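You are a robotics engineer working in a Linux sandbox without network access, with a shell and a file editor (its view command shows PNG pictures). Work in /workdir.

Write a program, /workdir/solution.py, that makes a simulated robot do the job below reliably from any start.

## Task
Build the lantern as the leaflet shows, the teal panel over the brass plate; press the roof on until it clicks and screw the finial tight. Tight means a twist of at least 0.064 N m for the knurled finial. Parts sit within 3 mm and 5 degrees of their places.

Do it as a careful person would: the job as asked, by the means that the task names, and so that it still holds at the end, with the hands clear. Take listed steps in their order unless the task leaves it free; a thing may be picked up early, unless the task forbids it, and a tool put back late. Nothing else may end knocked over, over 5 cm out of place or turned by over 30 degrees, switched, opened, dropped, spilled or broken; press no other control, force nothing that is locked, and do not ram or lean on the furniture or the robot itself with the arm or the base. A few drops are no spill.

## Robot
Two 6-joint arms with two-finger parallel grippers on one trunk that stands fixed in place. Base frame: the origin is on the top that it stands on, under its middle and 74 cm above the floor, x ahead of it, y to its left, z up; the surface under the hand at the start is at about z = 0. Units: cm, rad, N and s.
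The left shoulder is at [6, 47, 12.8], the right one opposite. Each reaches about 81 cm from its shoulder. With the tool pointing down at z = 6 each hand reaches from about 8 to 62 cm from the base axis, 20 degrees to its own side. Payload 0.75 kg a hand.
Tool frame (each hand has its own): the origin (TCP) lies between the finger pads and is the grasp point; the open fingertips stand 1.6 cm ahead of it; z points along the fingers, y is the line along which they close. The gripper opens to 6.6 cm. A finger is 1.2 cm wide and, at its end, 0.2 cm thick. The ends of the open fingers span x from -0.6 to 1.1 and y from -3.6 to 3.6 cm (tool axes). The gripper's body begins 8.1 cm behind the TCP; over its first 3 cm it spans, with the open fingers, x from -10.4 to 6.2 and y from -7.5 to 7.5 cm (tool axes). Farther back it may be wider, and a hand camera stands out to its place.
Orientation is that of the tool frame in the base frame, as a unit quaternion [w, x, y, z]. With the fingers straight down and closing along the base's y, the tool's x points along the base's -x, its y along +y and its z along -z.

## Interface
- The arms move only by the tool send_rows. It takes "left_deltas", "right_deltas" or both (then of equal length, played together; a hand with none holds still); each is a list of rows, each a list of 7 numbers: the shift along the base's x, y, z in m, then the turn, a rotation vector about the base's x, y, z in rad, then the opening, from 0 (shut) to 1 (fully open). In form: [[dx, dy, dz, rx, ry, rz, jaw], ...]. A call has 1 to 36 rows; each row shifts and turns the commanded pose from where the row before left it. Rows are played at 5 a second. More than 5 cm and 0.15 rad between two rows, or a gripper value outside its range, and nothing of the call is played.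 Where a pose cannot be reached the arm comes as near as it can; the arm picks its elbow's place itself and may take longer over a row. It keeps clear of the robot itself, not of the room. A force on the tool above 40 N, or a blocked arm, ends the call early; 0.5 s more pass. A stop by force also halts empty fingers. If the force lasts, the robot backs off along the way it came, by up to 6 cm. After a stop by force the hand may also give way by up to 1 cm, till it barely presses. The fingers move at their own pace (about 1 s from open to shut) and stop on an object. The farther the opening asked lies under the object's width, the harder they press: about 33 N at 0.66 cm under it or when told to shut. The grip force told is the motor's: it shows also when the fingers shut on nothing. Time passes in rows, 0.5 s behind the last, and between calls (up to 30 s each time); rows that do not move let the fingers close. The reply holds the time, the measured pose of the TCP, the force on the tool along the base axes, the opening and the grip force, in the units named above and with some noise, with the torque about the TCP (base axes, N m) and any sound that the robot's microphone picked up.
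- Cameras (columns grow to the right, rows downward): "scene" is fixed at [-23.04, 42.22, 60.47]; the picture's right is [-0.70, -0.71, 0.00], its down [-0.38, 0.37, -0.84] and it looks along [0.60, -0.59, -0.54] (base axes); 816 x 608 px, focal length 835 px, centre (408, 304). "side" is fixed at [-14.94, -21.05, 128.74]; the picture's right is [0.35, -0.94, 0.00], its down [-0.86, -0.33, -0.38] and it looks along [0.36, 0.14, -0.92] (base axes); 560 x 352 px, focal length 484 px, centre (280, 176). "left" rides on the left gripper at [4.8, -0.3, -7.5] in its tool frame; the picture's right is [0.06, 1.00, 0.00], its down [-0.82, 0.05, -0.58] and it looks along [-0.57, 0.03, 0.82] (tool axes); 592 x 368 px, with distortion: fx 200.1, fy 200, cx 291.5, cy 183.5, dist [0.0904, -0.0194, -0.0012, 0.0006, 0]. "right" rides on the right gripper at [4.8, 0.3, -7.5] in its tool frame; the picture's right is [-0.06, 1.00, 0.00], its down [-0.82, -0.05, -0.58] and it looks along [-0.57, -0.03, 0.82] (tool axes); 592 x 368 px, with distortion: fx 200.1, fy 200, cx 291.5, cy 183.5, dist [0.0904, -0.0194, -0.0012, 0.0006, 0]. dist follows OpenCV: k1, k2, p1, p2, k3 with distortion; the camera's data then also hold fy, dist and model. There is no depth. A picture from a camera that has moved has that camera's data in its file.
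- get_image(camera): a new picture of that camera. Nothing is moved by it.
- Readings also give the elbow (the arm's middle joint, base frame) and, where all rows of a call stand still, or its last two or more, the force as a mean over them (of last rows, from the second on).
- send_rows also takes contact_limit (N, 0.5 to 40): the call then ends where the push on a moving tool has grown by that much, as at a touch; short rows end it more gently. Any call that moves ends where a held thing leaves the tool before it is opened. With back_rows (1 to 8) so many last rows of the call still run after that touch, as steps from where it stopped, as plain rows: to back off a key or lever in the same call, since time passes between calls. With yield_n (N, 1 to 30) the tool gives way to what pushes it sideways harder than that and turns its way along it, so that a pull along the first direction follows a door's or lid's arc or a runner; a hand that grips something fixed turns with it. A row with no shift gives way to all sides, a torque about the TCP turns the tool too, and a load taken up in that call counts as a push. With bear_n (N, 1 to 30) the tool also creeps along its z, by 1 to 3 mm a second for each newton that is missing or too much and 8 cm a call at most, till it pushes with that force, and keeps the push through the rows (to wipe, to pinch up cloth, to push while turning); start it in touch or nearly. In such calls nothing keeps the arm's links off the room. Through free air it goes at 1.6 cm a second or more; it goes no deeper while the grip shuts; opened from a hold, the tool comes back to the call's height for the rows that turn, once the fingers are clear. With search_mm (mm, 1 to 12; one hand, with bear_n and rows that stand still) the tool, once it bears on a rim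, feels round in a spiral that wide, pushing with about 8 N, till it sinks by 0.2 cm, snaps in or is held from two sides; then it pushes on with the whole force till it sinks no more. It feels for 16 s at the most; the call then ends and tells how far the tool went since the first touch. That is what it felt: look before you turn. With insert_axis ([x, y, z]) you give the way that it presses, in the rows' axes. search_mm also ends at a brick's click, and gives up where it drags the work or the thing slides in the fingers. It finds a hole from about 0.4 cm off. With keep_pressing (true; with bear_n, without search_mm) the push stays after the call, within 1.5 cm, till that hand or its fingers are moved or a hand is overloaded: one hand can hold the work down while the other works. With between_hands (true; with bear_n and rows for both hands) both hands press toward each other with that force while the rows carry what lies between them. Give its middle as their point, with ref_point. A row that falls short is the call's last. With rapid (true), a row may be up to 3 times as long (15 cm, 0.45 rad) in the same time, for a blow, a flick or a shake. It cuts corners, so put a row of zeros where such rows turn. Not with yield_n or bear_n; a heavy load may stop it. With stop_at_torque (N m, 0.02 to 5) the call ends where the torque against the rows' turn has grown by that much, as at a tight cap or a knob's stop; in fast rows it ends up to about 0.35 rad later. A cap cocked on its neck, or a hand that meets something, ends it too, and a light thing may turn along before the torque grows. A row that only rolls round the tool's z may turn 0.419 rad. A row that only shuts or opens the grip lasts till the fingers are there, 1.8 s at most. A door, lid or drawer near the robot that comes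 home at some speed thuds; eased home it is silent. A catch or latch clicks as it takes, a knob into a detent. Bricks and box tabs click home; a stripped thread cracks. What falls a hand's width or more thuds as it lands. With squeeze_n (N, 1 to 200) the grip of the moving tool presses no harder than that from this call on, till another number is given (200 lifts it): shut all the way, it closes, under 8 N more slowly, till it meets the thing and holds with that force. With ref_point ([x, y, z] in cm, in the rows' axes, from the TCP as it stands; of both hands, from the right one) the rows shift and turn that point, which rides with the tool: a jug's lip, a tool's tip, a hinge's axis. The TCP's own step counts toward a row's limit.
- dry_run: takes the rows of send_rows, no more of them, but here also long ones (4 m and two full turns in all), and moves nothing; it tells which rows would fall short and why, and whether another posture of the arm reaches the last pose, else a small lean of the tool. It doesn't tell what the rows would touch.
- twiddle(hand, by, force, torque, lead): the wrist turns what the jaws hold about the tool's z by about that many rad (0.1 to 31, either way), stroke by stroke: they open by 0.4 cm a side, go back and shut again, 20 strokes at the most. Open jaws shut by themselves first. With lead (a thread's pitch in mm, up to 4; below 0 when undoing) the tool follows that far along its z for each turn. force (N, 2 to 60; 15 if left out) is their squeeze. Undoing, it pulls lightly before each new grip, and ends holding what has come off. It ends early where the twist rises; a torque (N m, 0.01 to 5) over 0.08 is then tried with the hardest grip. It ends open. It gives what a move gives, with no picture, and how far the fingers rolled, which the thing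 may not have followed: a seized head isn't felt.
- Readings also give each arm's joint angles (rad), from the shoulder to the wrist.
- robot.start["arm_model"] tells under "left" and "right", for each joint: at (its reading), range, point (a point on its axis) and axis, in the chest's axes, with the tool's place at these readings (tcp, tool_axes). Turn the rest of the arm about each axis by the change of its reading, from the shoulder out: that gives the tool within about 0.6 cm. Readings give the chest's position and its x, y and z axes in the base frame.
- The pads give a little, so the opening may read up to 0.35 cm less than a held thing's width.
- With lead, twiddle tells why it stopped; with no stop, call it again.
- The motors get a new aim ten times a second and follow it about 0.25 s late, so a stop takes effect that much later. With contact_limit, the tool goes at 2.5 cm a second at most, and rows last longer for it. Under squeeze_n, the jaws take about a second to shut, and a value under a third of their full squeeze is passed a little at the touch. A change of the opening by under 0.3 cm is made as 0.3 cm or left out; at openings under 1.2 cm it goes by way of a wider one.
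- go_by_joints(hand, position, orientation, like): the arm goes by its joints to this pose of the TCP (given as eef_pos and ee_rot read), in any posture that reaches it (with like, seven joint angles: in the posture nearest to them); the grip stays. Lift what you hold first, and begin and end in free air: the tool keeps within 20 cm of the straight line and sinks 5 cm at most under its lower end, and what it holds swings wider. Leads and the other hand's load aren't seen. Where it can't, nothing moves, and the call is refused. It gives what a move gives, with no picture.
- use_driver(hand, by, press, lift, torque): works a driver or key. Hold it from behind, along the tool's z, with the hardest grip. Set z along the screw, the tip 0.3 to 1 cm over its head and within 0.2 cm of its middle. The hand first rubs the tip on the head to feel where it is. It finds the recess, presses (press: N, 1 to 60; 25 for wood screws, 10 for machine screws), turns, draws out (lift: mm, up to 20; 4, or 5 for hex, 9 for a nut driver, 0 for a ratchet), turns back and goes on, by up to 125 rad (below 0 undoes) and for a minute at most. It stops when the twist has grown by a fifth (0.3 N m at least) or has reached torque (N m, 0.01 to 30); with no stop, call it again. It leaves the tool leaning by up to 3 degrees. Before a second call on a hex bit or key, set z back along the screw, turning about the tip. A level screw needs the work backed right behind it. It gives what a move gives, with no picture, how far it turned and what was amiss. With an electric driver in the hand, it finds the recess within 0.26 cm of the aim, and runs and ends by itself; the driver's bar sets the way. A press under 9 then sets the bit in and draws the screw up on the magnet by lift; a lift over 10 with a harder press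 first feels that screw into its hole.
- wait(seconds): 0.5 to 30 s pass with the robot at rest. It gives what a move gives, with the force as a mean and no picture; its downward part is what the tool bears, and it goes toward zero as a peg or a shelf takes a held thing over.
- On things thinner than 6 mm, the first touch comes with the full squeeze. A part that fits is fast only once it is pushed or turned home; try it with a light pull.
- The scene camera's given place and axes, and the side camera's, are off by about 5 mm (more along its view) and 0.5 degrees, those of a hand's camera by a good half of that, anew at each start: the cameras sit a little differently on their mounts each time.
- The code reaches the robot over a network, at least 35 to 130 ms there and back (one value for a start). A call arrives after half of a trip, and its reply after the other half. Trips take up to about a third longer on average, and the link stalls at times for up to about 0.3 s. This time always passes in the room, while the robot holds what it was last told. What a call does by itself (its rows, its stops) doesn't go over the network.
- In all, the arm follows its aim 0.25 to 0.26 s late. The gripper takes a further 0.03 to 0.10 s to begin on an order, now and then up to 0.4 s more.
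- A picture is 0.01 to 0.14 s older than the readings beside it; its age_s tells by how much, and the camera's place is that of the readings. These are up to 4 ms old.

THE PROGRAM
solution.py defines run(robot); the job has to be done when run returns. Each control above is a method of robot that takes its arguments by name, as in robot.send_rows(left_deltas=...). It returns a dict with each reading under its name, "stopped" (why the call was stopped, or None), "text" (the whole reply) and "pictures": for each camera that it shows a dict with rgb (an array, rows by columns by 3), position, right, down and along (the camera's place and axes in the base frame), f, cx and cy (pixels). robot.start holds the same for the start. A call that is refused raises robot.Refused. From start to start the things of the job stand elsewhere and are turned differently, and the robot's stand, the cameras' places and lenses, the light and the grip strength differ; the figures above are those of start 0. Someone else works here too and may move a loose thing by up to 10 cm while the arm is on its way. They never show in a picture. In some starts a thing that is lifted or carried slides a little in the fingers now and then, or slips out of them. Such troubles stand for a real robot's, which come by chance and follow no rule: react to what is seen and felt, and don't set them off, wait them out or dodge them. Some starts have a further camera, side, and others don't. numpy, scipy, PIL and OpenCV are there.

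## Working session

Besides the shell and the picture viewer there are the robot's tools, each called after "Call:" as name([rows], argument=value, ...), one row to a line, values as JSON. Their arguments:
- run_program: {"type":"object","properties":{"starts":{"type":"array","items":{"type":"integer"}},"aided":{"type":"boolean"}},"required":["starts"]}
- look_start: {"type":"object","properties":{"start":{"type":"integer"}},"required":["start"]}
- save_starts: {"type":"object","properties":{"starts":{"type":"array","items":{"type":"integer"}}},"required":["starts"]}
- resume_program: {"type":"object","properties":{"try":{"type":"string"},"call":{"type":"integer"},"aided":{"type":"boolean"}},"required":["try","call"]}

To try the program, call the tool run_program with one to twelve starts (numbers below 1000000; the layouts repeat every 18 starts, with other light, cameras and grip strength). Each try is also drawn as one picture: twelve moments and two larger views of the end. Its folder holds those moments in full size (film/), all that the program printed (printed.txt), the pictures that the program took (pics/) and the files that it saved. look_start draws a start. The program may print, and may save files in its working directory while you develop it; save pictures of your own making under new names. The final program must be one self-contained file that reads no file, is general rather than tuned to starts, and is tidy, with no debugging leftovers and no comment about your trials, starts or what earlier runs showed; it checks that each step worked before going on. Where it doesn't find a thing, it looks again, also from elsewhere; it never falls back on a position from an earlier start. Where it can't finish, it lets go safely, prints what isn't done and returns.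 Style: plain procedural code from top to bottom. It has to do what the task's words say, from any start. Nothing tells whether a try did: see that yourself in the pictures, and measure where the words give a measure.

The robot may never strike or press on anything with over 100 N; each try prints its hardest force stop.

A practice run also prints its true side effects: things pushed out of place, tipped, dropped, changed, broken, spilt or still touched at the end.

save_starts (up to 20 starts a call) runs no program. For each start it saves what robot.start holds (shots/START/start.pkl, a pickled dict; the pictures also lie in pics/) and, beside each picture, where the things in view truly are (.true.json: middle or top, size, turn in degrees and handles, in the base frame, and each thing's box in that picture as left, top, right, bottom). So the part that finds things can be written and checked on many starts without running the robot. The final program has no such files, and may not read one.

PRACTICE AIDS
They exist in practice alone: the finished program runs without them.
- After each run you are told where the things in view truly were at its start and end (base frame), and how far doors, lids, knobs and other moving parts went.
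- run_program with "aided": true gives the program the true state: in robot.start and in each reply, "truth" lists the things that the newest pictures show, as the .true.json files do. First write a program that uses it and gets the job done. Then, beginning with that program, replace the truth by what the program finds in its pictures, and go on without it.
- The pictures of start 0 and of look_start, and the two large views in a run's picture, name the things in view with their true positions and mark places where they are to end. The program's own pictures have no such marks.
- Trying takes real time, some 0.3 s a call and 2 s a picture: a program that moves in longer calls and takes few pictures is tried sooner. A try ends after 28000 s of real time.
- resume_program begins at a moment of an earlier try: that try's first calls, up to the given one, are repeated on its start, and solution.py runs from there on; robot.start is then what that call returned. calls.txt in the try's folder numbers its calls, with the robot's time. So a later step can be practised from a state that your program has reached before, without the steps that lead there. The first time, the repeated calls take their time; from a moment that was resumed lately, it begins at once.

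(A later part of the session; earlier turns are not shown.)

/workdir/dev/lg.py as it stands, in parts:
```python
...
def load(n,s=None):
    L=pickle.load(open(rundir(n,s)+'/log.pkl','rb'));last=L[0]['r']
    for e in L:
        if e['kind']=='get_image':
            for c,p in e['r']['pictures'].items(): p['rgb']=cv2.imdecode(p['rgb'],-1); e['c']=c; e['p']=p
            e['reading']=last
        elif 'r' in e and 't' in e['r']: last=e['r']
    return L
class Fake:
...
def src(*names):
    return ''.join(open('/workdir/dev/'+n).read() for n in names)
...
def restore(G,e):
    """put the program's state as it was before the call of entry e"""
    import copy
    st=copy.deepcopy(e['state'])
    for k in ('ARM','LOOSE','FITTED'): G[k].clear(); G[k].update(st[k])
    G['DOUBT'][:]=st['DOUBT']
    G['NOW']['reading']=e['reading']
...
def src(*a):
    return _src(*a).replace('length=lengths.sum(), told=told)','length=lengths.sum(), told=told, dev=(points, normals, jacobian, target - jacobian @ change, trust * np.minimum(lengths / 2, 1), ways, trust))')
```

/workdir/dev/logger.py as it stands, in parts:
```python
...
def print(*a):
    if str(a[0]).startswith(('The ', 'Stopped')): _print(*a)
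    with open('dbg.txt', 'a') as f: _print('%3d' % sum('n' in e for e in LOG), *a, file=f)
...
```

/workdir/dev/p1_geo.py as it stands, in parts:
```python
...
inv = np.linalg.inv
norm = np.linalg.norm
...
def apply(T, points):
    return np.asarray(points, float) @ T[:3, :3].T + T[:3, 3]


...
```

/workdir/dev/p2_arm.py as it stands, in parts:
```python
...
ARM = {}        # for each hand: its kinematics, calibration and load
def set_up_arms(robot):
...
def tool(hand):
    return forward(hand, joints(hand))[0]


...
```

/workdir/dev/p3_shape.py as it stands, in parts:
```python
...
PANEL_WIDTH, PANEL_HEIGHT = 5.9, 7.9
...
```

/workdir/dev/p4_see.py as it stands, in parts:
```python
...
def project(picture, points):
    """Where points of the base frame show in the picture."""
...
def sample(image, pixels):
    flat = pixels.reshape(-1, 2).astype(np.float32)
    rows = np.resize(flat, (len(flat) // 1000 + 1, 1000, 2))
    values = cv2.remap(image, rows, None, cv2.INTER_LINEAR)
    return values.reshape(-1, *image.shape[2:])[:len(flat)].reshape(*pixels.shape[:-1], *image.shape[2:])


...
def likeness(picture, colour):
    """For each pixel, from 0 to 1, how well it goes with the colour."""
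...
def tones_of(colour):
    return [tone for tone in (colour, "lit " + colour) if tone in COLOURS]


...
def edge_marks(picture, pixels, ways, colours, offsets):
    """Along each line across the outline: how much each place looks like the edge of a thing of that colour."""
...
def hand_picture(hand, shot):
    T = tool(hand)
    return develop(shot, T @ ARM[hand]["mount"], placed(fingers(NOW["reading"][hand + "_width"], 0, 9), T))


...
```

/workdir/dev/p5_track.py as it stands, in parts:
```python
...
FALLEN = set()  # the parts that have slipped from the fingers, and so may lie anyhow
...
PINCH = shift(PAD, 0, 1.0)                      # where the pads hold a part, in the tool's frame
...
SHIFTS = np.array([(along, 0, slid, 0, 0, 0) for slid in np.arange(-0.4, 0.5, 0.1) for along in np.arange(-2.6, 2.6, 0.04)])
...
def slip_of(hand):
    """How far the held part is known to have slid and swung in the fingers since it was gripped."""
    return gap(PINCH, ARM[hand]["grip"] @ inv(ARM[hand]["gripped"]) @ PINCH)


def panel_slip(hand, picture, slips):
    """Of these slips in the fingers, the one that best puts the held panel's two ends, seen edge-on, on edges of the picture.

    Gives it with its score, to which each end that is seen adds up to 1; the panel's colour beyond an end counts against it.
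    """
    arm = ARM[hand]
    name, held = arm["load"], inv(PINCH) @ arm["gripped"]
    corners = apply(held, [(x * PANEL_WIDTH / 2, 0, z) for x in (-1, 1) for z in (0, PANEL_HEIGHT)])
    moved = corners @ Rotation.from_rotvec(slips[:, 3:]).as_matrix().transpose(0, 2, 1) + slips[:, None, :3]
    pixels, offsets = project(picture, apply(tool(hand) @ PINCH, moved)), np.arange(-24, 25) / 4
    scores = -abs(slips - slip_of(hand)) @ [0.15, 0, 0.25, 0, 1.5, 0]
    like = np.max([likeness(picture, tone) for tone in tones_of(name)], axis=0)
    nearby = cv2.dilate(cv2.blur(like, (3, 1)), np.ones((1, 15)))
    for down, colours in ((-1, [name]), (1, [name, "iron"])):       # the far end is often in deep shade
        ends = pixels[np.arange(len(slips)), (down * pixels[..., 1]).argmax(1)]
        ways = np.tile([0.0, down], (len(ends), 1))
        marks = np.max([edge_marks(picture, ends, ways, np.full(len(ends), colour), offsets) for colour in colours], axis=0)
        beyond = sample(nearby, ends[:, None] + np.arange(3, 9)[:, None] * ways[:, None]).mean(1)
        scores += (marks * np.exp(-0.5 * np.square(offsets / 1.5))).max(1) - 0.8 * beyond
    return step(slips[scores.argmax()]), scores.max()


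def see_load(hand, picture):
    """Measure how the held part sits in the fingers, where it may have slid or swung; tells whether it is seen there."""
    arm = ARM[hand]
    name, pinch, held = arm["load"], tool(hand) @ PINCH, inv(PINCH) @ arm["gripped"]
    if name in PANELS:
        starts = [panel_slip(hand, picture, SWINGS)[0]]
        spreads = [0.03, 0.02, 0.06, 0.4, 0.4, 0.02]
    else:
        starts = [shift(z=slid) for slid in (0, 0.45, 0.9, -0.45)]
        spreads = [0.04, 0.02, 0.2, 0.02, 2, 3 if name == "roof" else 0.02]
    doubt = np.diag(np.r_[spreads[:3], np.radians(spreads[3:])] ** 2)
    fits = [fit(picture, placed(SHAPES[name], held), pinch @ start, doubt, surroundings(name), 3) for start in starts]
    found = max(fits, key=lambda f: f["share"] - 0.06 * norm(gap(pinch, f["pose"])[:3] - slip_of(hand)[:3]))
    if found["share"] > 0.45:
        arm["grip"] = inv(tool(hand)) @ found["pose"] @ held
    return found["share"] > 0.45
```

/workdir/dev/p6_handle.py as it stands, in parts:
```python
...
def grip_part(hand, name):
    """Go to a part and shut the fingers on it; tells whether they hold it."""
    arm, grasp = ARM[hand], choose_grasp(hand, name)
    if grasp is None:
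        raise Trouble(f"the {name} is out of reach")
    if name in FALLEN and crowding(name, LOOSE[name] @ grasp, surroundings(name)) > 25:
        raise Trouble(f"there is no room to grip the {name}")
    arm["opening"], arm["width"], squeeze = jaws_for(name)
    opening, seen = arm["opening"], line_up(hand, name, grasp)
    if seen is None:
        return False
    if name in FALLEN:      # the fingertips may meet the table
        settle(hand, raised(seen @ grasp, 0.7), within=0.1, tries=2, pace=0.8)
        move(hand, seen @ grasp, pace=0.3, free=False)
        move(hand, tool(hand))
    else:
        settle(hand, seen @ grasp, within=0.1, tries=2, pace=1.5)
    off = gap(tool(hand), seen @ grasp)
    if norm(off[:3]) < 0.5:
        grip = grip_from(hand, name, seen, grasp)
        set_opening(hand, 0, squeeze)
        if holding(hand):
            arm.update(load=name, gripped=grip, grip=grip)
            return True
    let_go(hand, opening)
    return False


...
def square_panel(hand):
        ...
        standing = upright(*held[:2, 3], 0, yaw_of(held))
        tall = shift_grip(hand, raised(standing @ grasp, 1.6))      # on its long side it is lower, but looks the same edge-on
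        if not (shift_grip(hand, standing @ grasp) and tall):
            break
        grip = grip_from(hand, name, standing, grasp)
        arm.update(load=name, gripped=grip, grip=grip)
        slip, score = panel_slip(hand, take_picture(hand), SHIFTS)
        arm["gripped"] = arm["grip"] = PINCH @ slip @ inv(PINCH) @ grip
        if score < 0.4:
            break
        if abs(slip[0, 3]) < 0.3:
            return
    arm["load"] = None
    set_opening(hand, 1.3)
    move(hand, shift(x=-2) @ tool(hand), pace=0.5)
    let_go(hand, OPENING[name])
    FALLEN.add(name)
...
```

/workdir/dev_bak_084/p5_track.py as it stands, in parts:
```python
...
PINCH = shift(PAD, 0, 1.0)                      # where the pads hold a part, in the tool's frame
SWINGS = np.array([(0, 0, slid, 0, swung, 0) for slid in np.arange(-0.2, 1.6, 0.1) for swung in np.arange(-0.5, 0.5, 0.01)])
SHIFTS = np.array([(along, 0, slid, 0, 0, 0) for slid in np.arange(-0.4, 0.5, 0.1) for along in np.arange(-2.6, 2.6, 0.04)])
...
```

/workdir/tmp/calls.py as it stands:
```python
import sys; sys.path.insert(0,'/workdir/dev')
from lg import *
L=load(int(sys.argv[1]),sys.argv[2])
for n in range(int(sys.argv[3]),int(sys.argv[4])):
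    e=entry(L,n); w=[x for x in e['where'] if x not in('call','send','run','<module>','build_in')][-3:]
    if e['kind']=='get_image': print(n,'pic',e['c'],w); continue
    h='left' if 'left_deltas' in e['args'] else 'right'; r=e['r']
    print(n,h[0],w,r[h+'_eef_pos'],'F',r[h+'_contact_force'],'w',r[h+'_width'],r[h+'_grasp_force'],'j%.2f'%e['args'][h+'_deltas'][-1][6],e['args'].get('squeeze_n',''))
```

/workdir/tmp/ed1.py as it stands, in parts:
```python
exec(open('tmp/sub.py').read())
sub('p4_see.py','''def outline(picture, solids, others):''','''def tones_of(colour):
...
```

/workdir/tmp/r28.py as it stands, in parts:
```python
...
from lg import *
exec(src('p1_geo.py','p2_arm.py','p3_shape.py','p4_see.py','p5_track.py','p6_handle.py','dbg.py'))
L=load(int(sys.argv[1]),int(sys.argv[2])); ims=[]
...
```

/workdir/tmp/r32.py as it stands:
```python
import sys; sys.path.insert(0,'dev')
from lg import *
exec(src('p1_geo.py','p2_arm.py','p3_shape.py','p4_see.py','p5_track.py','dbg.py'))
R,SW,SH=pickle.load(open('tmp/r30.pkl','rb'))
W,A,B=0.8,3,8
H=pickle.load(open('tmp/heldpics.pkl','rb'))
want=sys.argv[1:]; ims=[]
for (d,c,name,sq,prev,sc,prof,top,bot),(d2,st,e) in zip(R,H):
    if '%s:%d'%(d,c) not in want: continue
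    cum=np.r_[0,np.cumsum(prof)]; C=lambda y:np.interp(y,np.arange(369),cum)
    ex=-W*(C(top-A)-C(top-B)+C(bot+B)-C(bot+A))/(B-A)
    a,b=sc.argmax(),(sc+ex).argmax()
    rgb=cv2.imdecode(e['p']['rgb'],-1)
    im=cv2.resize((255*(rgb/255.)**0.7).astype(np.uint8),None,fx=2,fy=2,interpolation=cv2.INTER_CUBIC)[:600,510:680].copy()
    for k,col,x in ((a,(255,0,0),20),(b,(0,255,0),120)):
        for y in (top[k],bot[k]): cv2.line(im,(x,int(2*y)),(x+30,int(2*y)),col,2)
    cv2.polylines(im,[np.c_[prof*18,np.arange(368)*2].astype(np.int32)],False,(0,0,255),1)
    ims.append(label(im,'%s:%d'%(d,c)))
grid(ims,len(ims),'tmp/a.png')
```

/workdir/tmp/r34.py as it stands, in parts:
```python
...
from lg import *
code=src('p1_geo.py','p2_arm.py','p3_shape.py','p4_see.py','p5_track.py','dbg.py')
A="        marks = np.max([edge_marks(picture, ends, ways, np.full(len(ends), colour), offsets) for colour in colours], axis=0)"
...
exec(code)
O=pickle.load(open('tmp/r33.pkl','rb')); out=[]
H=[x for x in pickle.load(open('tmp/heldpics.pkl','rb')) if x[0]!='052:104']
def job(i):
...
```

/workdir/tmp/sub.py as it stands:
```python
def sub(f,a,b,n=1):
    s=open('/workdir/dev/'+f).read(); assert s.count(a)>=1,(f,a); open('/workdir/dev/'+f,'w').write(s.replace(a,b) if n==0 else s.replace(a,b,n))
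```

```bash
cd /workdir && sed -i '/np.arange(-1.0, 1.6, 0.1)/d' tmp/r34.py && timeout 570 python tmp/r34.py > tmp/o34.txt; wc -l tmp/o34.txt; cat tmp/o34.txt | cut -c1-120 | head -70
```

```text
25 tmp/o34.txt
052:110 135 brown  prev (-0.00 0.49 -2) new (0.00 0.50 -2) 1.32 n2 (0.00 -0.20 -1) 1.42
052:110 139 brown  prev (-0.02 0.49 -2) new (0.00 0.50 -2) 1.34 n2 (0.00 -0.20 -1) 1.53
052:110 141 brown  prev (-0.02 0.48 -2) new (0.00 0.50 -2) 1.43 n2 (0.00 -0.20 -1) 1.51
064:113 174 gold  prev (-0.00 -0.00 -24) new (0.00 -0.20 14) -0.22 n2 (0.00 1.20 13) -0.01
064:115 117 brown  prev (0.01 -0.10 1) new (0.00 -0.20 -19) 0.83 n2 (0.00 -0.20 2) 1.32
064:122 137 brown  prev (-0.00 -0.00 -24) new (0.00 0.00 -4) -0.84 n2 (0.00 0.50 -7) -0.58
070:124 226 gold  prev (-0.00 -0.00 -24) new (0.00 -0.20 -24) -0.82 n2 (0.00 -0.20 14) -0.43
070:126 106 brown  prev (-0.00 0.00 -0) new (0.00 0.90 2) 1.32 n2 (0.00 -0.20 3) 1.36
070:126 160 gold  prev (0.00 0.00 -0) new (0.00 0.40 1) 0.65 n2 (0.00 -0.20 1) 0.90
070:133 156 gold  prev (-0.01 1.30 1) new (0.00 -0.10 2) 0.94 n2 (0.00 1.30 1) 1.05
070:135 115 brown  prev (0.00 -0.09 -1) new (0.00 -0.20 -1) 1.17 n2 (0.00 0.40 -1) 1.34
070:135 117 brown  prev (0.01 -0.20 -1) new (0.00 -0.20 -1) 0.98 n2 (0.00 0.40 -1) 1.18
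070:135 119 brown  prev (0.00 -0.21 -0) new (0.00 -0.20 0) 1.03 n2 (0.00 0.40 -1) 1.25
071:144 129 brown  prev (0.01 -0.08 2) new (0.00 0.30 1) 1.14 n2 (0.00 -0.20 2) 1.22
071:145 110 brown  prev (0.03 0.50 2) new (0.00 0.50 2) 1.35 n2 (0.00 -0.20 3) 1.36
071:145 140 gold  prev (-0.00 0.00 -0) new (0.00 0.80 1) 1.43 n2 (0.00 -0.20 1) 1.65
073:149 144 gold  prev (-0.01 0.68 -1) new (0.00 0.80 -1) 0.39 n2 (0.00 -0.20 0) 0.56
073:149 188 gold  prev (-0.00 0.00 -24) new (0.00 0.10 -5) 0.51 n2 (0.00 0.20 -19) 0.91
073:149 214 gold  prev (-0.00 -0.00 -24) new (0.00 0.50 -14) 0.37 n2 (0.00 -0.10 -18) 0.53
073:149 262 gold  prev (0.00 -0.00 -24) new (0.00 -0.10 -9) 0.17 n2 (0.00 -0.10 -13) 0.41
073:149 308 gold  prev (-0.00 -0.00 -24) new (0.00 0.50 -13) 0.37 n2 (0.00 -0.20 -17) 0.59
080:174 207 brown  prev (0.01 0.50 -0) new (0.00 -0.10 1) 1.33 n2 (0.00 0.50 0) 1.53
080:178 87 pink  prev (0.02 0.42 0) new (0.00 0.70 0) 1.60 n2 (0.00 0.10 0) 1.67
085:185 75 teal  prev (0.01 0.92 3) new (0.00 1.00 2) 1.13 n2 (0.00 0.30 3) 1.26
0.2917978064289526
```

```bash
cd /workdir && python tmp/r32.py 064:113:174 064:114:66 064:116:200 070:124:176 070:124:226 073:149:153 080:174:135 080:181:152 085:185:161 070:126:119
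```

```text
(no output)
```

View /workdir/tmp/a.png

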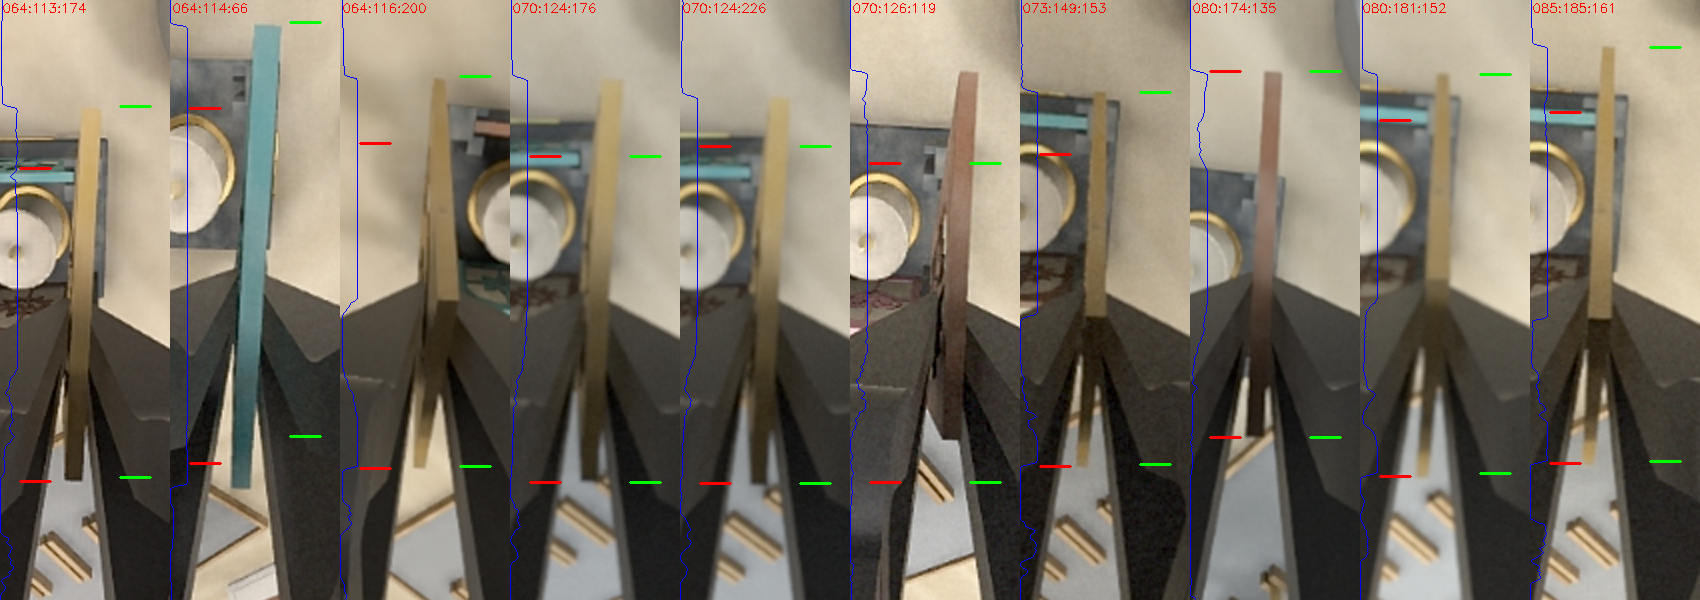

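```bash
cd /workdir && grep -n "PANEL_" dev/p3_shape.py | head -8 && cat > tmp/r35.py <<'E'
import sys,time; sys.path.insert(0,'dev')
from lg import *
code=src('p1_geo.py','p2_arm.py','p3_shape.py','p4_see.py','p5_track.py','dbg.py')
exec(code)
SWINGS = np.array([(0, 0, slid, 0, swung, 0) for swung in np.arange(-0.8, 0.5, 0.01) for slid in np.arange(-1.5 if swung < -0.35 else -0.2, 1.6, 0.1)])
def panel_slip(hand, picture, slips):
    arm = ARM[hand]
    name, held = arm["load"], inv(PINCH) @ arm["gripped"]
    corners = apply(held, [(x * PANEL_WIDTH / 2, 0, z) for x in (-1, 1) for z in (0, PANEL_HEIGHT)])
    moved = apply(tool(hand) @ PINCH, corners @ Rotation.from_rotvec(slips[:, 3:]).as_matrix().transpose(0, 2, 1) + slips[:, None, :3])
    pixels, offsets = project(picture, moved), np.arange(-24, 25) / 4
    scores = -abs(slips - slip_of(hand)) @ [0.15, 0, 0.25, 0, 1.5, 0]
    like = np.max([likeness(picture, tone) for tone in tones_of(name)], axis=0)
    nearby = cv2.dilate(cv2.blur(like, (3, 1)), np.ones((1, 15)))
    for down, probes in ((-1, [(name, -1.5), (name, 0), (name, 1.5)]), (1, [(name, 0), ("iron", 0)])):
        end = np.arange(len(slips)), (down * pixels[..., 1]).argmax(1)
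        ends, ways = pixels[end], np.tile([0.0, down], (len(slips), 1))
        marks = np.max([edge_marks(picture, ends + (aside, 0), ways, np.full(len(ends), colour), offsets) for colour, aside in probes], axis=0)
        beyond = sample(nearby, ends[:, None] + np.arange(3, 9)[:, None] * ways[:, None]).mean(1)
        scores += (marks * np.exp(-0.5 * np.square(offsets / 1.5))).max(1) - 0.8 * beyond
        if down<0:
            wide = sample(cv2.blur(like, (21, 3)) * 21, ends + (0, 4))
            depth = apply(inv(picture['pose']), moved[end])[:,2]
    return scores, wide, picture['lens']['f']*0.3/depth
O=pickle.load(open('tmp/r33.pkl','rb')); out=[]
H=[x for x in pickle.load(open('tmp/heldpics.pkl','rb')) if x[0]!='052:104']
def job(i):
    (d,c,name,sq,prev,old,so,new,sn),(d2,st,e)=O[i],H[i]
    e['p']['rgb']=cv2.imdecode(e['p']['rgb'],-1); set_up_arms(Fake(st)); restore(globals(),e); h=e['c']
    return O[i]+tuple(np.float32(x) for x in panel_slip(h,hand_picture(h,e['p']),SHIFTS if sq else SWINGS))
import multiprocessing as mp
cv2.setNumThreads(0)
with mp.Pool(mp.cpu_count()) as p: out=p.map(job,range(len(O)),20)
pickle.dump((out,SWINGS,SHIFTS),open('tmp/r35.pkl','wb'))
E
timeout 575 python tmp/r35.py; cat > tmp/r36.py <<'E'
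import pickle,numpy as np,sys
out,SW,SH=pickle.load(open('tmp/r35.pkl','rb'))
f=lambda s:'(%.2f %.2f %.0f)'%(s[0],s[2],np.degrees(s[4]))
rat={}
for d,c,name,sq,prev,old,so,new,sn,sc,wide,exp in out:
    S=SH if sq else SW; a=sc.argmax()
    if abs(S[a][4])<0.06 and abs(S[a][0])<0.3: rat.setdefault(name,[]).append((wide[a],exp[a]))
for k,v in rat.items(): print(k,np.percentile(np.array(v),[2,10,50,90,98],axis=0).round(1).T)
for d,c,name,sq,prev,old,so,new,sn,sc,wide,exp in out:
    S=SH if sq else SW; a=sc.argmax()
    if not sq and abs(prev[4]+0.419)<0.01:
        n=np.where(S[:,4]<-0.1,sc,-9).argmax(); p=np.where(S[:,4]>0,sc,-9).argmax()
        print(d,c,'neg',f(S[n]),'%.2f w %.1f/%.1f'%(sc[n],wide[n],exp[n]),'pos',f(S[p]),'%.2f w %.1f/%.1f'%(sc[p],wide[p],exp[p]))
E
python tmp/r36.py
```

```text
7:PANEL_WIDTH, PANEL_HEIGHT = 5.9, 7.9
69:    **{name: [block((-PANEL_WIDTH / 2, PANEL_WIDTH / 2), (-0.15, 0.15), (0, PANEL_HEIGHT), name)] for name in PANELS}}
teal [[ 6.5  7.6  9.2 10.8 11.6]
 [ 4.5  4.6  4.8  5.   5.1]]
pink [[5.6 6.2 7.4 8.5 9.1]
 [4.5 4.6 4.8 5.  5.2]]
brown [[4.  4.7 6.7 8.3 8.9]
 [4.5 4.5 4.7 5.  5.2]]
gold [[ 3.8  4.4  6.9  8.9 11.9]
 [ 4.5  4.6  4.8  5.   5.2]]
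064:113 174 neg (0.00 0.30 -9) -0.44 w 6.0/4.4 pos (0.00 -0.20 14) -0.17 w 11.4/5.4
064:114 66 neg (0.00 -0.70 -25) -0.05 w 16.3/10.1 pos (0.00 0.20 23) -0.96 w 11.2/6.1
064:116 200 neg (0.00 -0.80 -28) -0.04 w 8.9/9.9 pos (0.00 -0.20 14) 0.22 w 10.2/5.6
064:116 233 neg (0.00 -1.20 -32) 0.19 w 0.3/9.9 pos (0.00 0.60 1) -1.19 w 1.3/4.7
064:116 266 neg (0.00 0.90 -18) 0.28 w 13.6/8.4 pos (0.00 0.90 1) -0.83 w 8.6/4.6
064:122 137 neg (0.00 -0.60 -22) -0.16 w 17.9/10.1 pos (0.00 0.00 16) -0.92 w 0.2/5.7
070:124 176 neg (0.00 -0.40 -22) -0.55 w 11.2/9.4 pos (0.00 0.10 19) -0.70 w 11.4/5.7
070:124 226 neg (0.00 -0.70 -21) -0.67 w 10.6/10.3 pos (0.00 -0.20 14) -0.43 w 11.7/5.6
070:126 119 neg (0.00 -0.10 -23) 0.22 w 12.3/8.7 pos (0.00 0.00 5) -0.08 w 6.5/4.9
073:149 153 neg (0.00 0.20 -23) 0.06 w 8.0/8.3 pos (0.00 -0.20 16) 0.38 w 7.3/5.5
073:149 188 neg (0.00 0.10 -20) 0.81 w 5.2/8.3 pos (0.00 0.00 1) -0.43 w 0.1/4.6
073:149 214 neg (0.00 -1.30 -26) 0.95 w 6.0/9.4 pos (0.00 0.40 0) -0.88 w 0.2/4.5
073:149 236 neg (0.00 0.00 -26) 0.91 w 8.9/8.2 pos (0.00 -0.10 0) -0.58 w 5.8/4.7
073:149 262 neg (0.00 -1.30 -21) 0.89 w 5.2/9.8 pos (0.00 -0.20 0) -1.06 w 0.1/4.7
073:149 286 neg (0.00 0.10 -18) 0.72 w 8.4/8.4 pos (0.00 0.00 0) -0.63 w 0.1/4.6
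073:149 308 neg (0.00 -1.30 -24) 1.05 w 5.8/9.5 pos (0.00 0.40 0) -0.86 w 0.1/4.5
073:149 340 neg (0.00 -1.40 -26) 1.09 w 6.9/9.6 pos (0.00 0.30 0) -0.74 w 0.2/4.5
080:174 135 neg (0.00 0.90 -23) 0.04 w 6.5/8.8 pos (0.00 0.70 10) 0.76 w 8.3/5.3
080:181 152 neg (0.00 0.10 -23) 0.03 w 8.3/9.6 pos (0.00 -0.20 13) 0.18 w 9.2/5.8
085:185 161 neg (0.00 0.20 -24) 0.25 w 5.7/9.3 pos (0.00 -0.20 18) 0.44 w 8.9/6.1
```

```bash
cd /workdir && cat > tmp/ed2.py <<'E'
exec(open('tmp/sub.py').read())
sub('p5_track.py','np.arange(-0.8, 0.5, 0.01)','np.arange(-0.5, 0.5, 0.01)')
sub('p5_track.py','''    for down, colours in ((-1, [name]), (1, [name, "iron"])):       # the far end is often in deep shade
''','''    thin_end, shaded_end = [(name, aside) for aside in (-1.5, 0, 1.5)], [(name, 0), ("iron", 0)]
    for down, probes in ((-1, thin_end), (1, shaded_end)):
''')
sub('p5_track.py','''        marks = np.max([edge_marks(picture, ends, ways, np.full(len(ends), colour), offsets) for colour in colours], axis=0)
''','''        marks = np.max([edge_marks(picture, ends + (aside, 0), ways, np.full(len(ends), colour), offsets)
                        for colour, aside in probes], axis=0)
''')
sub('p5_track.py','''        starts = [panel_slip(hand, picture, SWINGS)[0]]
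        spreads = [0.03, 0.02, 0.06, 0.4, 0.4, 0.02]
''','''        slip, score = panel_slip(hand, picture, SWINGS)
        if score < 0:
            return False
        starts, spreads = [slip], [0.03, 0.02, 0.06, 0.4, 0.4, 0.02]
''')
sub('p6_handle.py','if score < 0.4:','if score < 0.3:')
sub('p6_handle.py','''    if norm(off[:3]) < 0.5:
        grip = grip_from''','''    if norm(off[:3] * [1, 1, 0.5 if name in FALLEN else 1]) < 0.5:
        grip = grip_from''')
E
python tmp/ed2.py; grep -n "see_load" dev/p7_job.py; sed -n 235,466p dev/p7_job.py
```

```text
95:        see_load(hand, picture)
109:        see_load(hand, take_picture(hand))
206:    see_load(hand, picture)
281:            see_load(hand, picture)
    """Slide the held panel down the grooves; it leans at first, so that one corner enters after the other."""
    arm = ARM[hand]
    seat = choose_seat(hand, [side @ upright(0, -GROOVE, FLOOR, yaw) for yaw in (0, 180)], 9)
    near = near_end(hand)
    for _ in range(12):
        travel(hand, LOOSE["frame"] @ leaning(hand, seat, 8, 0.12, -1.0) @ inv(arm["grip"]))
        frame = hover(hand, leaning(hand, seat, 8, 0.12, -0.5), (0.17, 0.08))
        if abs(slip_of(hand)[4]) > 0.17 or slip_of(hand)[2] > 1.0:
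            square_panel(hand)
            continue
        corner_in = [frame @ leaning(hand, seat, 8, *stage) for stage in ((0.12, 0.2), (0.03, 0.55))]
        corner_out = [frame @ leaning(hand, seat, 8, *stage) for stage in ((0.8, 0.3), (0.7, -0.7))]
        way_in = [frame @ leaning(hand, seat, *stage) for stage in ((7, -0.25, 0.65), (0, -0.35, 0.9), (-2, -0.25, 2))]
        off = lower(hand, *corner_in, point=(near * PANEL_WIDTH / 2, 0, 0))
        if off[2] > 0.38 or near * off[0] < -0.24:
            carry(hand, *corner_out, pace=0.5)      # by the groove's open side: drawn straight up, the corner can lock in it
            continue
        set_opening(hand, 0, LIGHT_GRIP)
        carry(hand, *way_in, pace=0.4, free=False)
        place = way_in[-1]
        for _ in range(4):
            if slide_home(hand, frame, seat, place):
                return
            if draw_out(hand):
                break
            frame = unwedge(hand, seat)
            place = tool(hand) @ arm["grip"]
        else:
            name, arm["load"] = arm["load"], None
            raise Trouble(f"the {name} panel sticks in its grooves")
        square_panel(hand)
    raise Trouble(f"the {arm['load']} panel doesn't go into its grooves")


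def sight_frame(hand, seat, views):
    """Look at the frame past the held roof, which hides it from above. Gives its pose in the last picture that shows it.

    A view is how far the roof is off its seat: back along the tool's x, to the hand's own side, and upward.
    """
    frame = None
    for back, away, rise in views:
        goal = raised(LOOSE["frame"] @ seat @ inv(ARM[hand]["grip"]), rise)
        goal = shift(*(back * goal[:3, 0] + away * np.sign(goal[1, 1]) * SIDE[hand] * goal[:3, 1])) @ goal
        if posture(hand, goal) is not None:
            travel(hand, goal)
            picture = take_picture(hand)
            see_load(hand, picture)
            seen = see(hand, picture, "frame")
            frame = frame if seen is None else seen
    if frame is None:
        raise Astray("the frame isn't where it was")
    return frame


def fit_roof(hand):
    """Set the held roof on the posts and press it until it clicks; where it rides on them, try it a little to each side."""
    seat = choose_seat(hand, [upright(0, 0, POST_TOP - 0.6, yaw) for yaw in (0, 90, 180, 270)], 3, 20)
    views = [(3, 18, 11), (0, 11, 2.2)]
    for x, y in [(0, 0)] + [(0, 0), (0, 0.25), (0, -0.25), (0.25, 0), (-0.25, 0)] * 2:
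        frame = sight_frame(hand, seat, views) @ shift(x, y)
        views.reverse()
        carry(hand, frame @ raised(seat, 2.2), pace=2.0)
        settle(hand, frame @ raised(seat, 1.2) @ inv(ARM[hand]["grip"]))
        NOW["heard"] = ""
        if lower(hand, frame @ seat)[2] < 0.45:
            for force in (20, 26, 30, 30):
                send(hand, [np.zeros(6)] * 10, bear_n=force)
                if NOW["heard"]:
                    break
            ease_off(hand, force)
        if "snap" in NOW["heard"] or "click" in NOW["heard"]:
            FITTED["roof"] = seat
            return let_go(hand, 4.0)
        move(hand, raised(tool(hand), 2), pace=0.8)
    raise Trouble("the roof doesn't click home")


def wind_back(hand, q):
    """The roll that takes the wrist from the joint angles q to the beginning of a stroke."""
    return np.sign(ARM[hand]["axes"][5][2]) * q[5] - STROKE / 2


def over_stud(hand, frame, height):
    """The tool's pose on the lantern's axis, with the wrist wound back for a stroke."""
    goal = pointing_down(*frame[:2, 3], frame[2, 3] + height)
    if posture(hand, goal) is None:
        raise Astray("the lantern is out of reach")
    return goal @ turn(z=np.degrees(wind_back(hand, posture(hand, goal))))


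def fit_finial(hand):
    """Set the held finial on the stud, give it a first stroke and grip it anew."""
    bottom = FITTED["roof"][2, 3] + COLLAR_TOP + THREAD
    held = over_stud(hand, LOOSE["frame"], bottom + 2) @ ARM[hand]["grip"]
    seat = upright(0, 0, bottom, yaw_of(inv(LOOSE["frame"]) @ held))
    travel(hand, LOOSE["frame"] @ raised(seat, 1.5) @ inv(ARM[hand]["grip"]))
    for _ in range(8):
        frame = hover(hand, raised(seat, 0.85), 0.08)
        if lower(hand, frame @ raised(seat, -0.1), pace=0.25)[2] < 0.27:
            FITTED["finial"] = seat
            ARM[hand]["load"] = None
            roll(hand, STROKE, bear_n=4)
            ease_off(hand, 4)
            return regrip_finial(hand)
        move(hand, raised(tool(hand), 0.8), pace=0.8)
    raise Trouble("the finial doesn't go onto its stud")


def regrip_finial(hand):
    """Open, wind the wrist back and grip the finial anew by sight."""
    set_opening(hand, 3.8)
    roll(hand, wind_back(hand, joints(hand)), 0.4)
    for turns in range(5):
        picture = take_picture(hand)
        frame = follow(hand, picture, "frame", turned=8)
        frame = see_frame(hand, picture) if frame is None else frame
        off = see_seat(picture, "finial", frame)
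        if off is not None:
            FITTED["finial"] = raised(FITTED["finial"], off[2])
        goal = over_stud(hand, frame, FITTED["finial"][2, 3] + 0.75 + TIP) @ shift(x=-0.05)
        error = world_gap(tool(hand), goal)
        if turns == 4 or (norm(error[:2]) < 0.15 and abs(error[2]) < 0.25):
            break
        move(hand, goal)
    set_opening(hand, 0)
    if NOW["reading"][hand + "_width"] < 0.3:
        del FITTED["finial"]
        ARM[hand]["load"] = "finial"
        raise Slipped("the finial has fallen off its stud")


def tighten_finial(hand):
    """Turn the finial stroke by stroke till the twist rises; then try it with a fresh grip and a short turn."""
    stopped = None
    for _ in range(20):
        left, trying = FITTED["finial"][2, 3] - FITTED["roof"][2, 3] - COLLAR_TOP, stopped
        if trying:
            stopped = roll(hand, 0.5, 0.04, bear_n=9, stop_at_torque=0.12)
        else:
            stopped = roll(hand, STROKE, bear_n=6, stop_at_torque=0.1)
        if not stopped:
            ease_off(hand, 9 if trying else 6)
        elif trying and left < 0.25:
            return let_go(hand, 4.4)
        regrip_finial(hand)
    raise Trouble("the finial doesn't come tight")


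def pick_up(name):
    """Take a part and lift it; one that lies on its side is turned upright first. Gives the hand that holds it."""
    for _ in range(4):
        hand = take(name, "left" if name in PANELS else "right")
        place = LOOSE.pop(name)
        move(hand, raised(tool(hand), 2.5), pace=0.8)
        if not lies(place):
            return hand
        if name in PANELS and ARM[hand]["grip"][0, 2] < 0:      # its top points away from the hand's camera
            return hand_over(hand)
        turn_upright(hand)
    raise Trouble(f"the {name} can't be turned upright")


def recover(hand, name):
    """Find a part that has slid out of its grip, and make room to take it. If it's caught by its top, set it down first."""
    arm, width = ARM[hand], NOW["reading"][hand + "_width"]
    FALLEN.add(name)
    if width > 0.35:
        top = max(body["corners"][:, 2].max() for body in SHAPES[name])
        arm.update(width=width, grip=inv(pointing_down(-PAD, 0, top - 1.2 + TIP)))
        stand_aside(hand)
    note_place(name, tool(hand) @ arm["grip"])
    let_go(hand, OPENING[name], 2)
    find(name, hand)
    hand = hand_for(name)
    grasp = choose_grasp(hand, name)
    if grasp is not None and crowding(name, LOOSE[name] @ grasp, placed(SHAPES["frame"] + solids_of("frame"), LOOSE["frame"])):
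        set_frame(SIDE_PLACE * (1, -SIDE[hand]), other(hand))
        find(name, hand)


def build_in(name, fit_part, *arguments):
    """Take a part and fit it. Where it slips, it is taken again; where the frame is astray, that is fetched back."""
    for _ in range(8):
        hand = holder_of(name)
        try:
            if hand and holding(hand):
                fetch_frame(other(hand))
            else:
                if hand:
                    recover(hand, name)
                hand = pick_up(name)
            park(other(hand))
            fit_part(hand, *arguments)
            return hand
        except (Astray, Slipped) as trouble:
            print(f"Beginning the step anew: {trouble}.")
    raise Trouble(f"the {name} can't be brought to the frame")


def clear_hands():
    """Set down what the hands still hold, open them and draw them back."""
    for hand, arm in ARM.items():
        try:
            if arm["load"]:
                stand_aside(hand)
        except (Trouble, NOW["robot"].Refused) as trouble:
            print(f"The {arm['load']} isn't set down: {trouble}.")
        try:
            if arm["opening"] == 0:
                let_go(hand, OPENING[arm["load"] or "finial"])
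            park(hand)
        except (Trouble, NOW["robot"].Refused) as trouble:
            print(f"The {hand} hand isn't drawn back: {trouble}.")


def run(robot):
    set_up_arms(robot)
    start_tracking()
    try:
        for hand in ARM:
            see(hand, hand_picture(hand, robot.start["pictures"][hand]), "frame")
        front = find_plate(set_frame())
        build_in("candle", fit_candle)
        for n, name in enumerate(PANELS):
            build_in(name, fit_panel, front @ turn(z=90 * n))
        build_in("roof", fit_roof)
        tighten_finial(build_in("finial", fit_finial))
        print("The lantern is built.")
    except (Trouble, robot.Refused) as trouble:
        missing = [f"fitting the {name}" for name in ("candle", *PANELS, "roof", "finial") if name not in FITTED]
        print(f"Stopped: {trouble}. Not done: {', '.join(missing + ['tightening the finial'])}.")
    clear_hands()
```

```bash
cd /workdir && python tmp/calls.py 85 189 150 330 | grep -n -i -E "roof|sight|finial|lower" | cut -c1-150 | head -90; grep -n -i -E "unseen|snap|click" runs/085_start189/dbg.txt | head -20
```

```text
15:164 l ['lower', 'carry', 'move'] [14.44, -1.83, 16.12] F [0.0, 4.1, -2.4] w 0.17 33.6 j0.00 
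16:165 pic left ['g', 'lower', 'take_picture']
20:169 l ['lower', 'carry', 'move'] [15.14, -2.63, 11.68] F [1.7, -10.5, 2.2] w 0.17 33.0 j0.00 
45:194 r ['sight_frame', 'travel', 'move'] [28.27, -14.3, 24.26] F [-1.6, -1.0, -3.2] w 2.08 32.3 j0.00 
46:195 pic right ['fit_roof', 'sight_frame', 'take_picture']
47:196 r ['sight_frame', 'travel', 'move'] [24.91, -6.7, 15.56] F [-1.3, -3.6, -2.7] w 2.08 32.8 j0.00 
48:197 pic right ['fit_roof', 'sight_frame', 'take_picture']
49:198 r ['fit_roof', 'carry', 'move'] [17.03, 0.79, 15.65] F [-2.0, -12.3, -6.3] w 2.08 33.0 j0.00 
50:199 r ['fit_roof', 'settle', 'move'] [16.96, 0.71, 14.46] F [-3.5, -12.6, -5.4] w 2.08 32.8 j0.00 
51:200 r ['lower', 'carry', 'move'] [17.23, 0.94, 13.66] F [0.1, 0.6, 2.3] w 2.08 33.0 j0.00 
52:201 pic right ['g', 'lower', 'take_picture']
53:202 r ['fit_roof'] [17.33, 1.05, 13.61] F [0.5, 4.1, 25.0] w 2.08 32.8 j0.00 
54:203 r ['fit_roof'] [17.36, 1.09, 13.57] F [1.1, 4.2, 30.3] w 2.08 32.5 j0.00 
55:204 r ['fit_roof'] [17.37, 1.12, 13.56] F [0.2, 0.5, 34.4] w 2.08 33.2 j0.00 
56:205 r ['fit_roof'] [17.36, 1.14, 13.55] F [0.2, 1.8, 37.8] w 2.08 33.1 j0.00 
57:206 r ['fit_roof', 'g', 'ease_off'] [17.26, 1.0, 13.55] F [-1.9, -12.0, 1.6] w 2.05 32.9 j0.00 
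58:207 r ['fit_roof', 'move'] [17.33, 1.08, 15.57] F [-0.3, -2.4, 1.7] w 2.08 32.6 j0.00 
59:208 r ['sight_frame', 'travel', 'move'] [25.31, -6.61, 13.83] F [3.1, 5.0, -2.1] w 2.08 33.4 j0.00 
60:209 pic right ['fit_roof', 'sight_frame', 'take_picture']
61:210 r ['sight_frame', 'travel', 'move'] [28.99, -13.01, 24.43] F [6.2, 7.9, 4.3] w 2.08 32.9 j0.00 
62:211 pic right ['fit_roof', 'sight_frame', 'take_picture']
63:212 r ['fit_roof', 'carry', 'move'] [16.87, 0.72, 15.56] F [-1.9, -11.0, -5.9] w 2.08 33.5 j0.00 
64:213 r ['fit_roof', 'settle', 'move'] [16.93, 1.1, 14.64] F [0.5, 1.4, -1.0] w 2.08 32.9 j0.00 
65:214 r ['fit_roof', 'settle', 'move'] [16.89, 1.02, 14.15] F [0.1, 4.1, -1.3] w 2.08 33.2 j0.00 
66:215 r ['fit_roof', 'settle', 'move'] [16.85, 0.9, 14.38] F [0.0, -1.6, -3.8] w 2.08 32.7 j0.00 
67:216 r ['fit_roof', 'settle', 'move'] [16.88, 1.03, 14.35] F [-1.0, -2.0, -2.5] w 2.08 32.9 j0.00 
68:217 r ['lower', 'carry', 'move'] [16.93, 0.86, 13.65] F [-2.0, -11.9, -5.3] w 2.08 32.7 j0.00 
69:218 pic right ['g', 'lower', 'take_picture']
70:219 r ['fit_roof', 'move'] [16.95, 0.9, 15.69] F [1.8, 3.1, -0.4] w 2.08 33.7 j0.00 
71:220 r ['sight_frame', 'travel', 'move'] [29.03, -12.57, 24.05] F [5.3, 8.8, 4.9] w 2.08 33.0 j0.00 
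72:221 pic right ['fit_roof', 'sight_frame', 'take_picture']
73:222 r ['sight_frame', 'travel', 'move'] [25.21, -5.96, 15.63] F [1.7, 3.7, 1.3] w 2.08 33.3 j0.00 
74:223 pic right ['fit_roof', 'sight_frame', 'take_picture']
75:224 r ['fit_roof', 'carry', 'move'] [16.94, 0.85, 15.37] F [-1.5, -8.4, -4.9] w 2.08 33.5 j0.00 
76:225 r ['fit_roof', 'settle', 'move'] [16.64, 1.06, 14.26] F [0.8, 5.0, 1.0] w 2.08 33.0 j0.00 
77:226 r ['fit_roof', 'settle', 'move'] [16.77, 1.04, 14.3] F [1.6, 5.9, 0.4] w 2.08 33.4 j0.00 
78:227 r ['lower', 'carry', 'move'] [16.71, 1.05, 13.8] F [0.1, 0.9, 3.9] w 2.08 32.9 j0.00 
79:228 pic right ['g', 'lower', 'take_picture']
80:229 r ['fit_roof', 'move'] [16.71, 1.21, 15.67] F [0.9, 4.3, -0.4] w 2.08 32.9 j0.00 
81:230 r ['sight_frame', 'travel', 'move'] [25.59, -5.84, 14.97] F [2.7, 5.2, -0.9] w 2.08 33.4 j0.00 
82:231 pic right ['fit_roof', 'sight_frame', 'take_picture']
83:232 r ['sight_frame', 'travel', 'move'] [29.0, -12.83, 24.03] F [-0.3, -0.2, -4.9] w 2.08 32.5 j0.00 
84:233 pic right ['fit_roof', 'sight_frame', 'take_picture']
85:234 r ['fit_roof', 'carry', 'move'] [17.1, 0.74, 15.8] F [-0.7, 0.0, -0.8] w 2.08 33.5 j0.00 
86:235 r ['fit_roof', 'settle', 'move'] [16.95, 0.7, 14.41] F [0.2, 0.3, -0.4] w 2.08 32.7 j0.00 
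87:236 r ['fit_roof', 'settle', 'move'] [17.0, 0.81, 14.41] F [-0.1, -0.7, -0.2] w 2.08 32.8 j0.00 
88:237 r ['lower', 'carry', 'move'] [17.19, 1.05, 13.56] F [3.5, 7.3, 7.0] w 2.08 33.7 j0.00 
89:238 pic right ['g', 'lower', 'take_picture']
90:239 r ['fit_roof'] [17.25, 1.13, 13.58] F [0.1, 0.2, 24.0] w 2.08 32.7 j0.00 
91:240 r ['fit_roof'] [17.32, 1.24, 13.61] F [0.1, -0.9, 31.0] w 2.08 33.0 j0.00 
92:241 r ['fit_roof'] [17.4, 1.34, 13.66] F [-0.7, -1.1, 34.7] w 2.08 32.7 j0.00 
93:242 r ['fit_roof'] [17.41, 1.39, 13.66] F [-2.2, -4.2, 35.2] w 2.08 32.8 j0.00 
94:243 r ['fit_roof', 'g', 'ease_off'] [17.27, 1.33, 13.61] F [-1.8, -12.2, -1.2] w 2.08 33.2 j0.00 
95:244 r ['fit_roof', 'move'] [17.4, 1.52, 15.35] F [0.7, -1.3, -1.0] w 2.08 32.4 j0.00 
96:245 r ['sight_frame', 'travel', 'move'] [29.27, -12.36, 22.95] F [4.0, 6.2, 2.7] w 2.08 33.2 j0.00 
97:246 pic right ['fit_roof', 'sight_frame', 'take_picture']
98:247 r ['sight_frame', 'travel', 'move'] [25.64, -5.85, 15.57] F [-2.4, -5.3, -3.1] w 2.08 33.0 j0.00 
99:248 pic right ['fit_roof', 'sight_frame', 'take_picture']
100:249 r ['fit_roof', 'carry', 'move'] [17.02, 1.21, 15.28] F [-1.8, -7.6, -3.5] w 2.08 33.1 j0.00 
101:250 r ['fit_roof', 'settle', 'move'] [17.2, 1.42, 14.24] F [2.8, 10.9, 2.6] w 2.08 32.7 j0.00 
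102:251 r ['fit_roof', 'settle', 'move'] [17.08, 1.18, 14.13] F [0.6, 1.7, -2.0] w 2.08 32.4 j0.00 
103:252 r ['fit_roof', 'settle', 'move'] [17.0, 1.21, 14.49] F [1.5, 9.6, 1.8] w 2.08 32.7 j0.00 
104:253 r ['fit_roof', 'settle', 'move'] [17.08, 1.22, 14.35] F [-1.4, -8.1, -4.1] w 2.08 33.2 j0.00 
105:254 r ['lower', 'carry', 'move'] [17.15, 1.42, 13.62] F [0.4, 1.0, 4.9] w 2.08 32.6 j0.00 
106:255 pic right ['g', 'lower', 'take_picture']
107:256 r ['fit_roof'] [17.4, 1.64, 13.63] F [1.2, 0.8, 24.6] w 2.08 32.8 j0.00 
108:257 r ['fit_roof'] [17.54, 1.76, 13.57] F [-0.2, -2.8, 30.9] w 2.08 33.0 j0.00 
109:258 r ['fit_roof', 'g', 'ease_off'] [17.34, 1.65, 13.53] F [-3.0, -14.5, -3.2] w 2.08 33.0 j0.00 
110:259 r ['fit_roof', 'let_go', 'move'] [17.28, 1.75, 13.55] F [-2.8, -11.9, -5.6] w 2.08 32.9 j0.00 
111:260 r ['fit_roof', 'let_go', 'set_opening'] [17.27, 1.75, 13.55] F [0.8, 2.1, 1.0] w 3.99 0.1 j0.61 200
112:261 r ['fit_roof', 'let_go', 'move'] [17.22, 1.9, 17.89] F [-0.7, -4.8, -2.5] w 3.99 0.0 j0.61 
128:277 r ['fit_finial', 'travel', 'move'] [20.44, -12.76, 18.4] F [-3.5, -10.2, -6.2] w 2.08 33.1 j0.00 
129:278 r ['fit_finial', 'travel', 'move'] [16.79, 0.88, 17.4] F [1.0, 4.9, 4.9] w 2.08 32.7 j0.00 
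141:290 r ['lower', 'carry', 'move'] [16.6, 1.17, 15.61] F [1.9, 6.9, 4.7] w 2.08 32.7 j0.00 
142:291 pic right ['g', 'lower', 'take_picture']
143:292 r ['fit_finial', 'move'] [16.53, 1.06, 16.01] F [0.8, -0.4, -1.9] w 2.08 32.4 j0.00 
155:304 r ['lower', 'carry', 'move'] [16.72, 1.17, 15.54] F [0.8, 5.9, 1.4] w 2.08 32.9 j0.00 
156:305 pic right ['g', 'lower', 'take_picture']
157:306 r ['fit_finial', 'move'] [16.7, 1.27, 16.45] F [-1.5, -2.7, -4.5] w 2.08 33.3 j0.00 
169:318 r ['lower', 'carry', 'move'] [16.65, 1.11, 15.63] F [-2.7, -7.5, -3.8] w 2.08 33.2 j0.00 
170:319 pic right ['g', 'lower', 'take_picture']
171:320 r ['fit_finial', 'move'] [16.66, 1.13, 16.42] F [0.4, 2.1, -1.0] w 2.08 33.5 j0.00 
34:238   load unseen
37:246   load unseen
38:248   load unseen
40:257    [call 257: heard: snap]
41:258   pressed 26 snap
```

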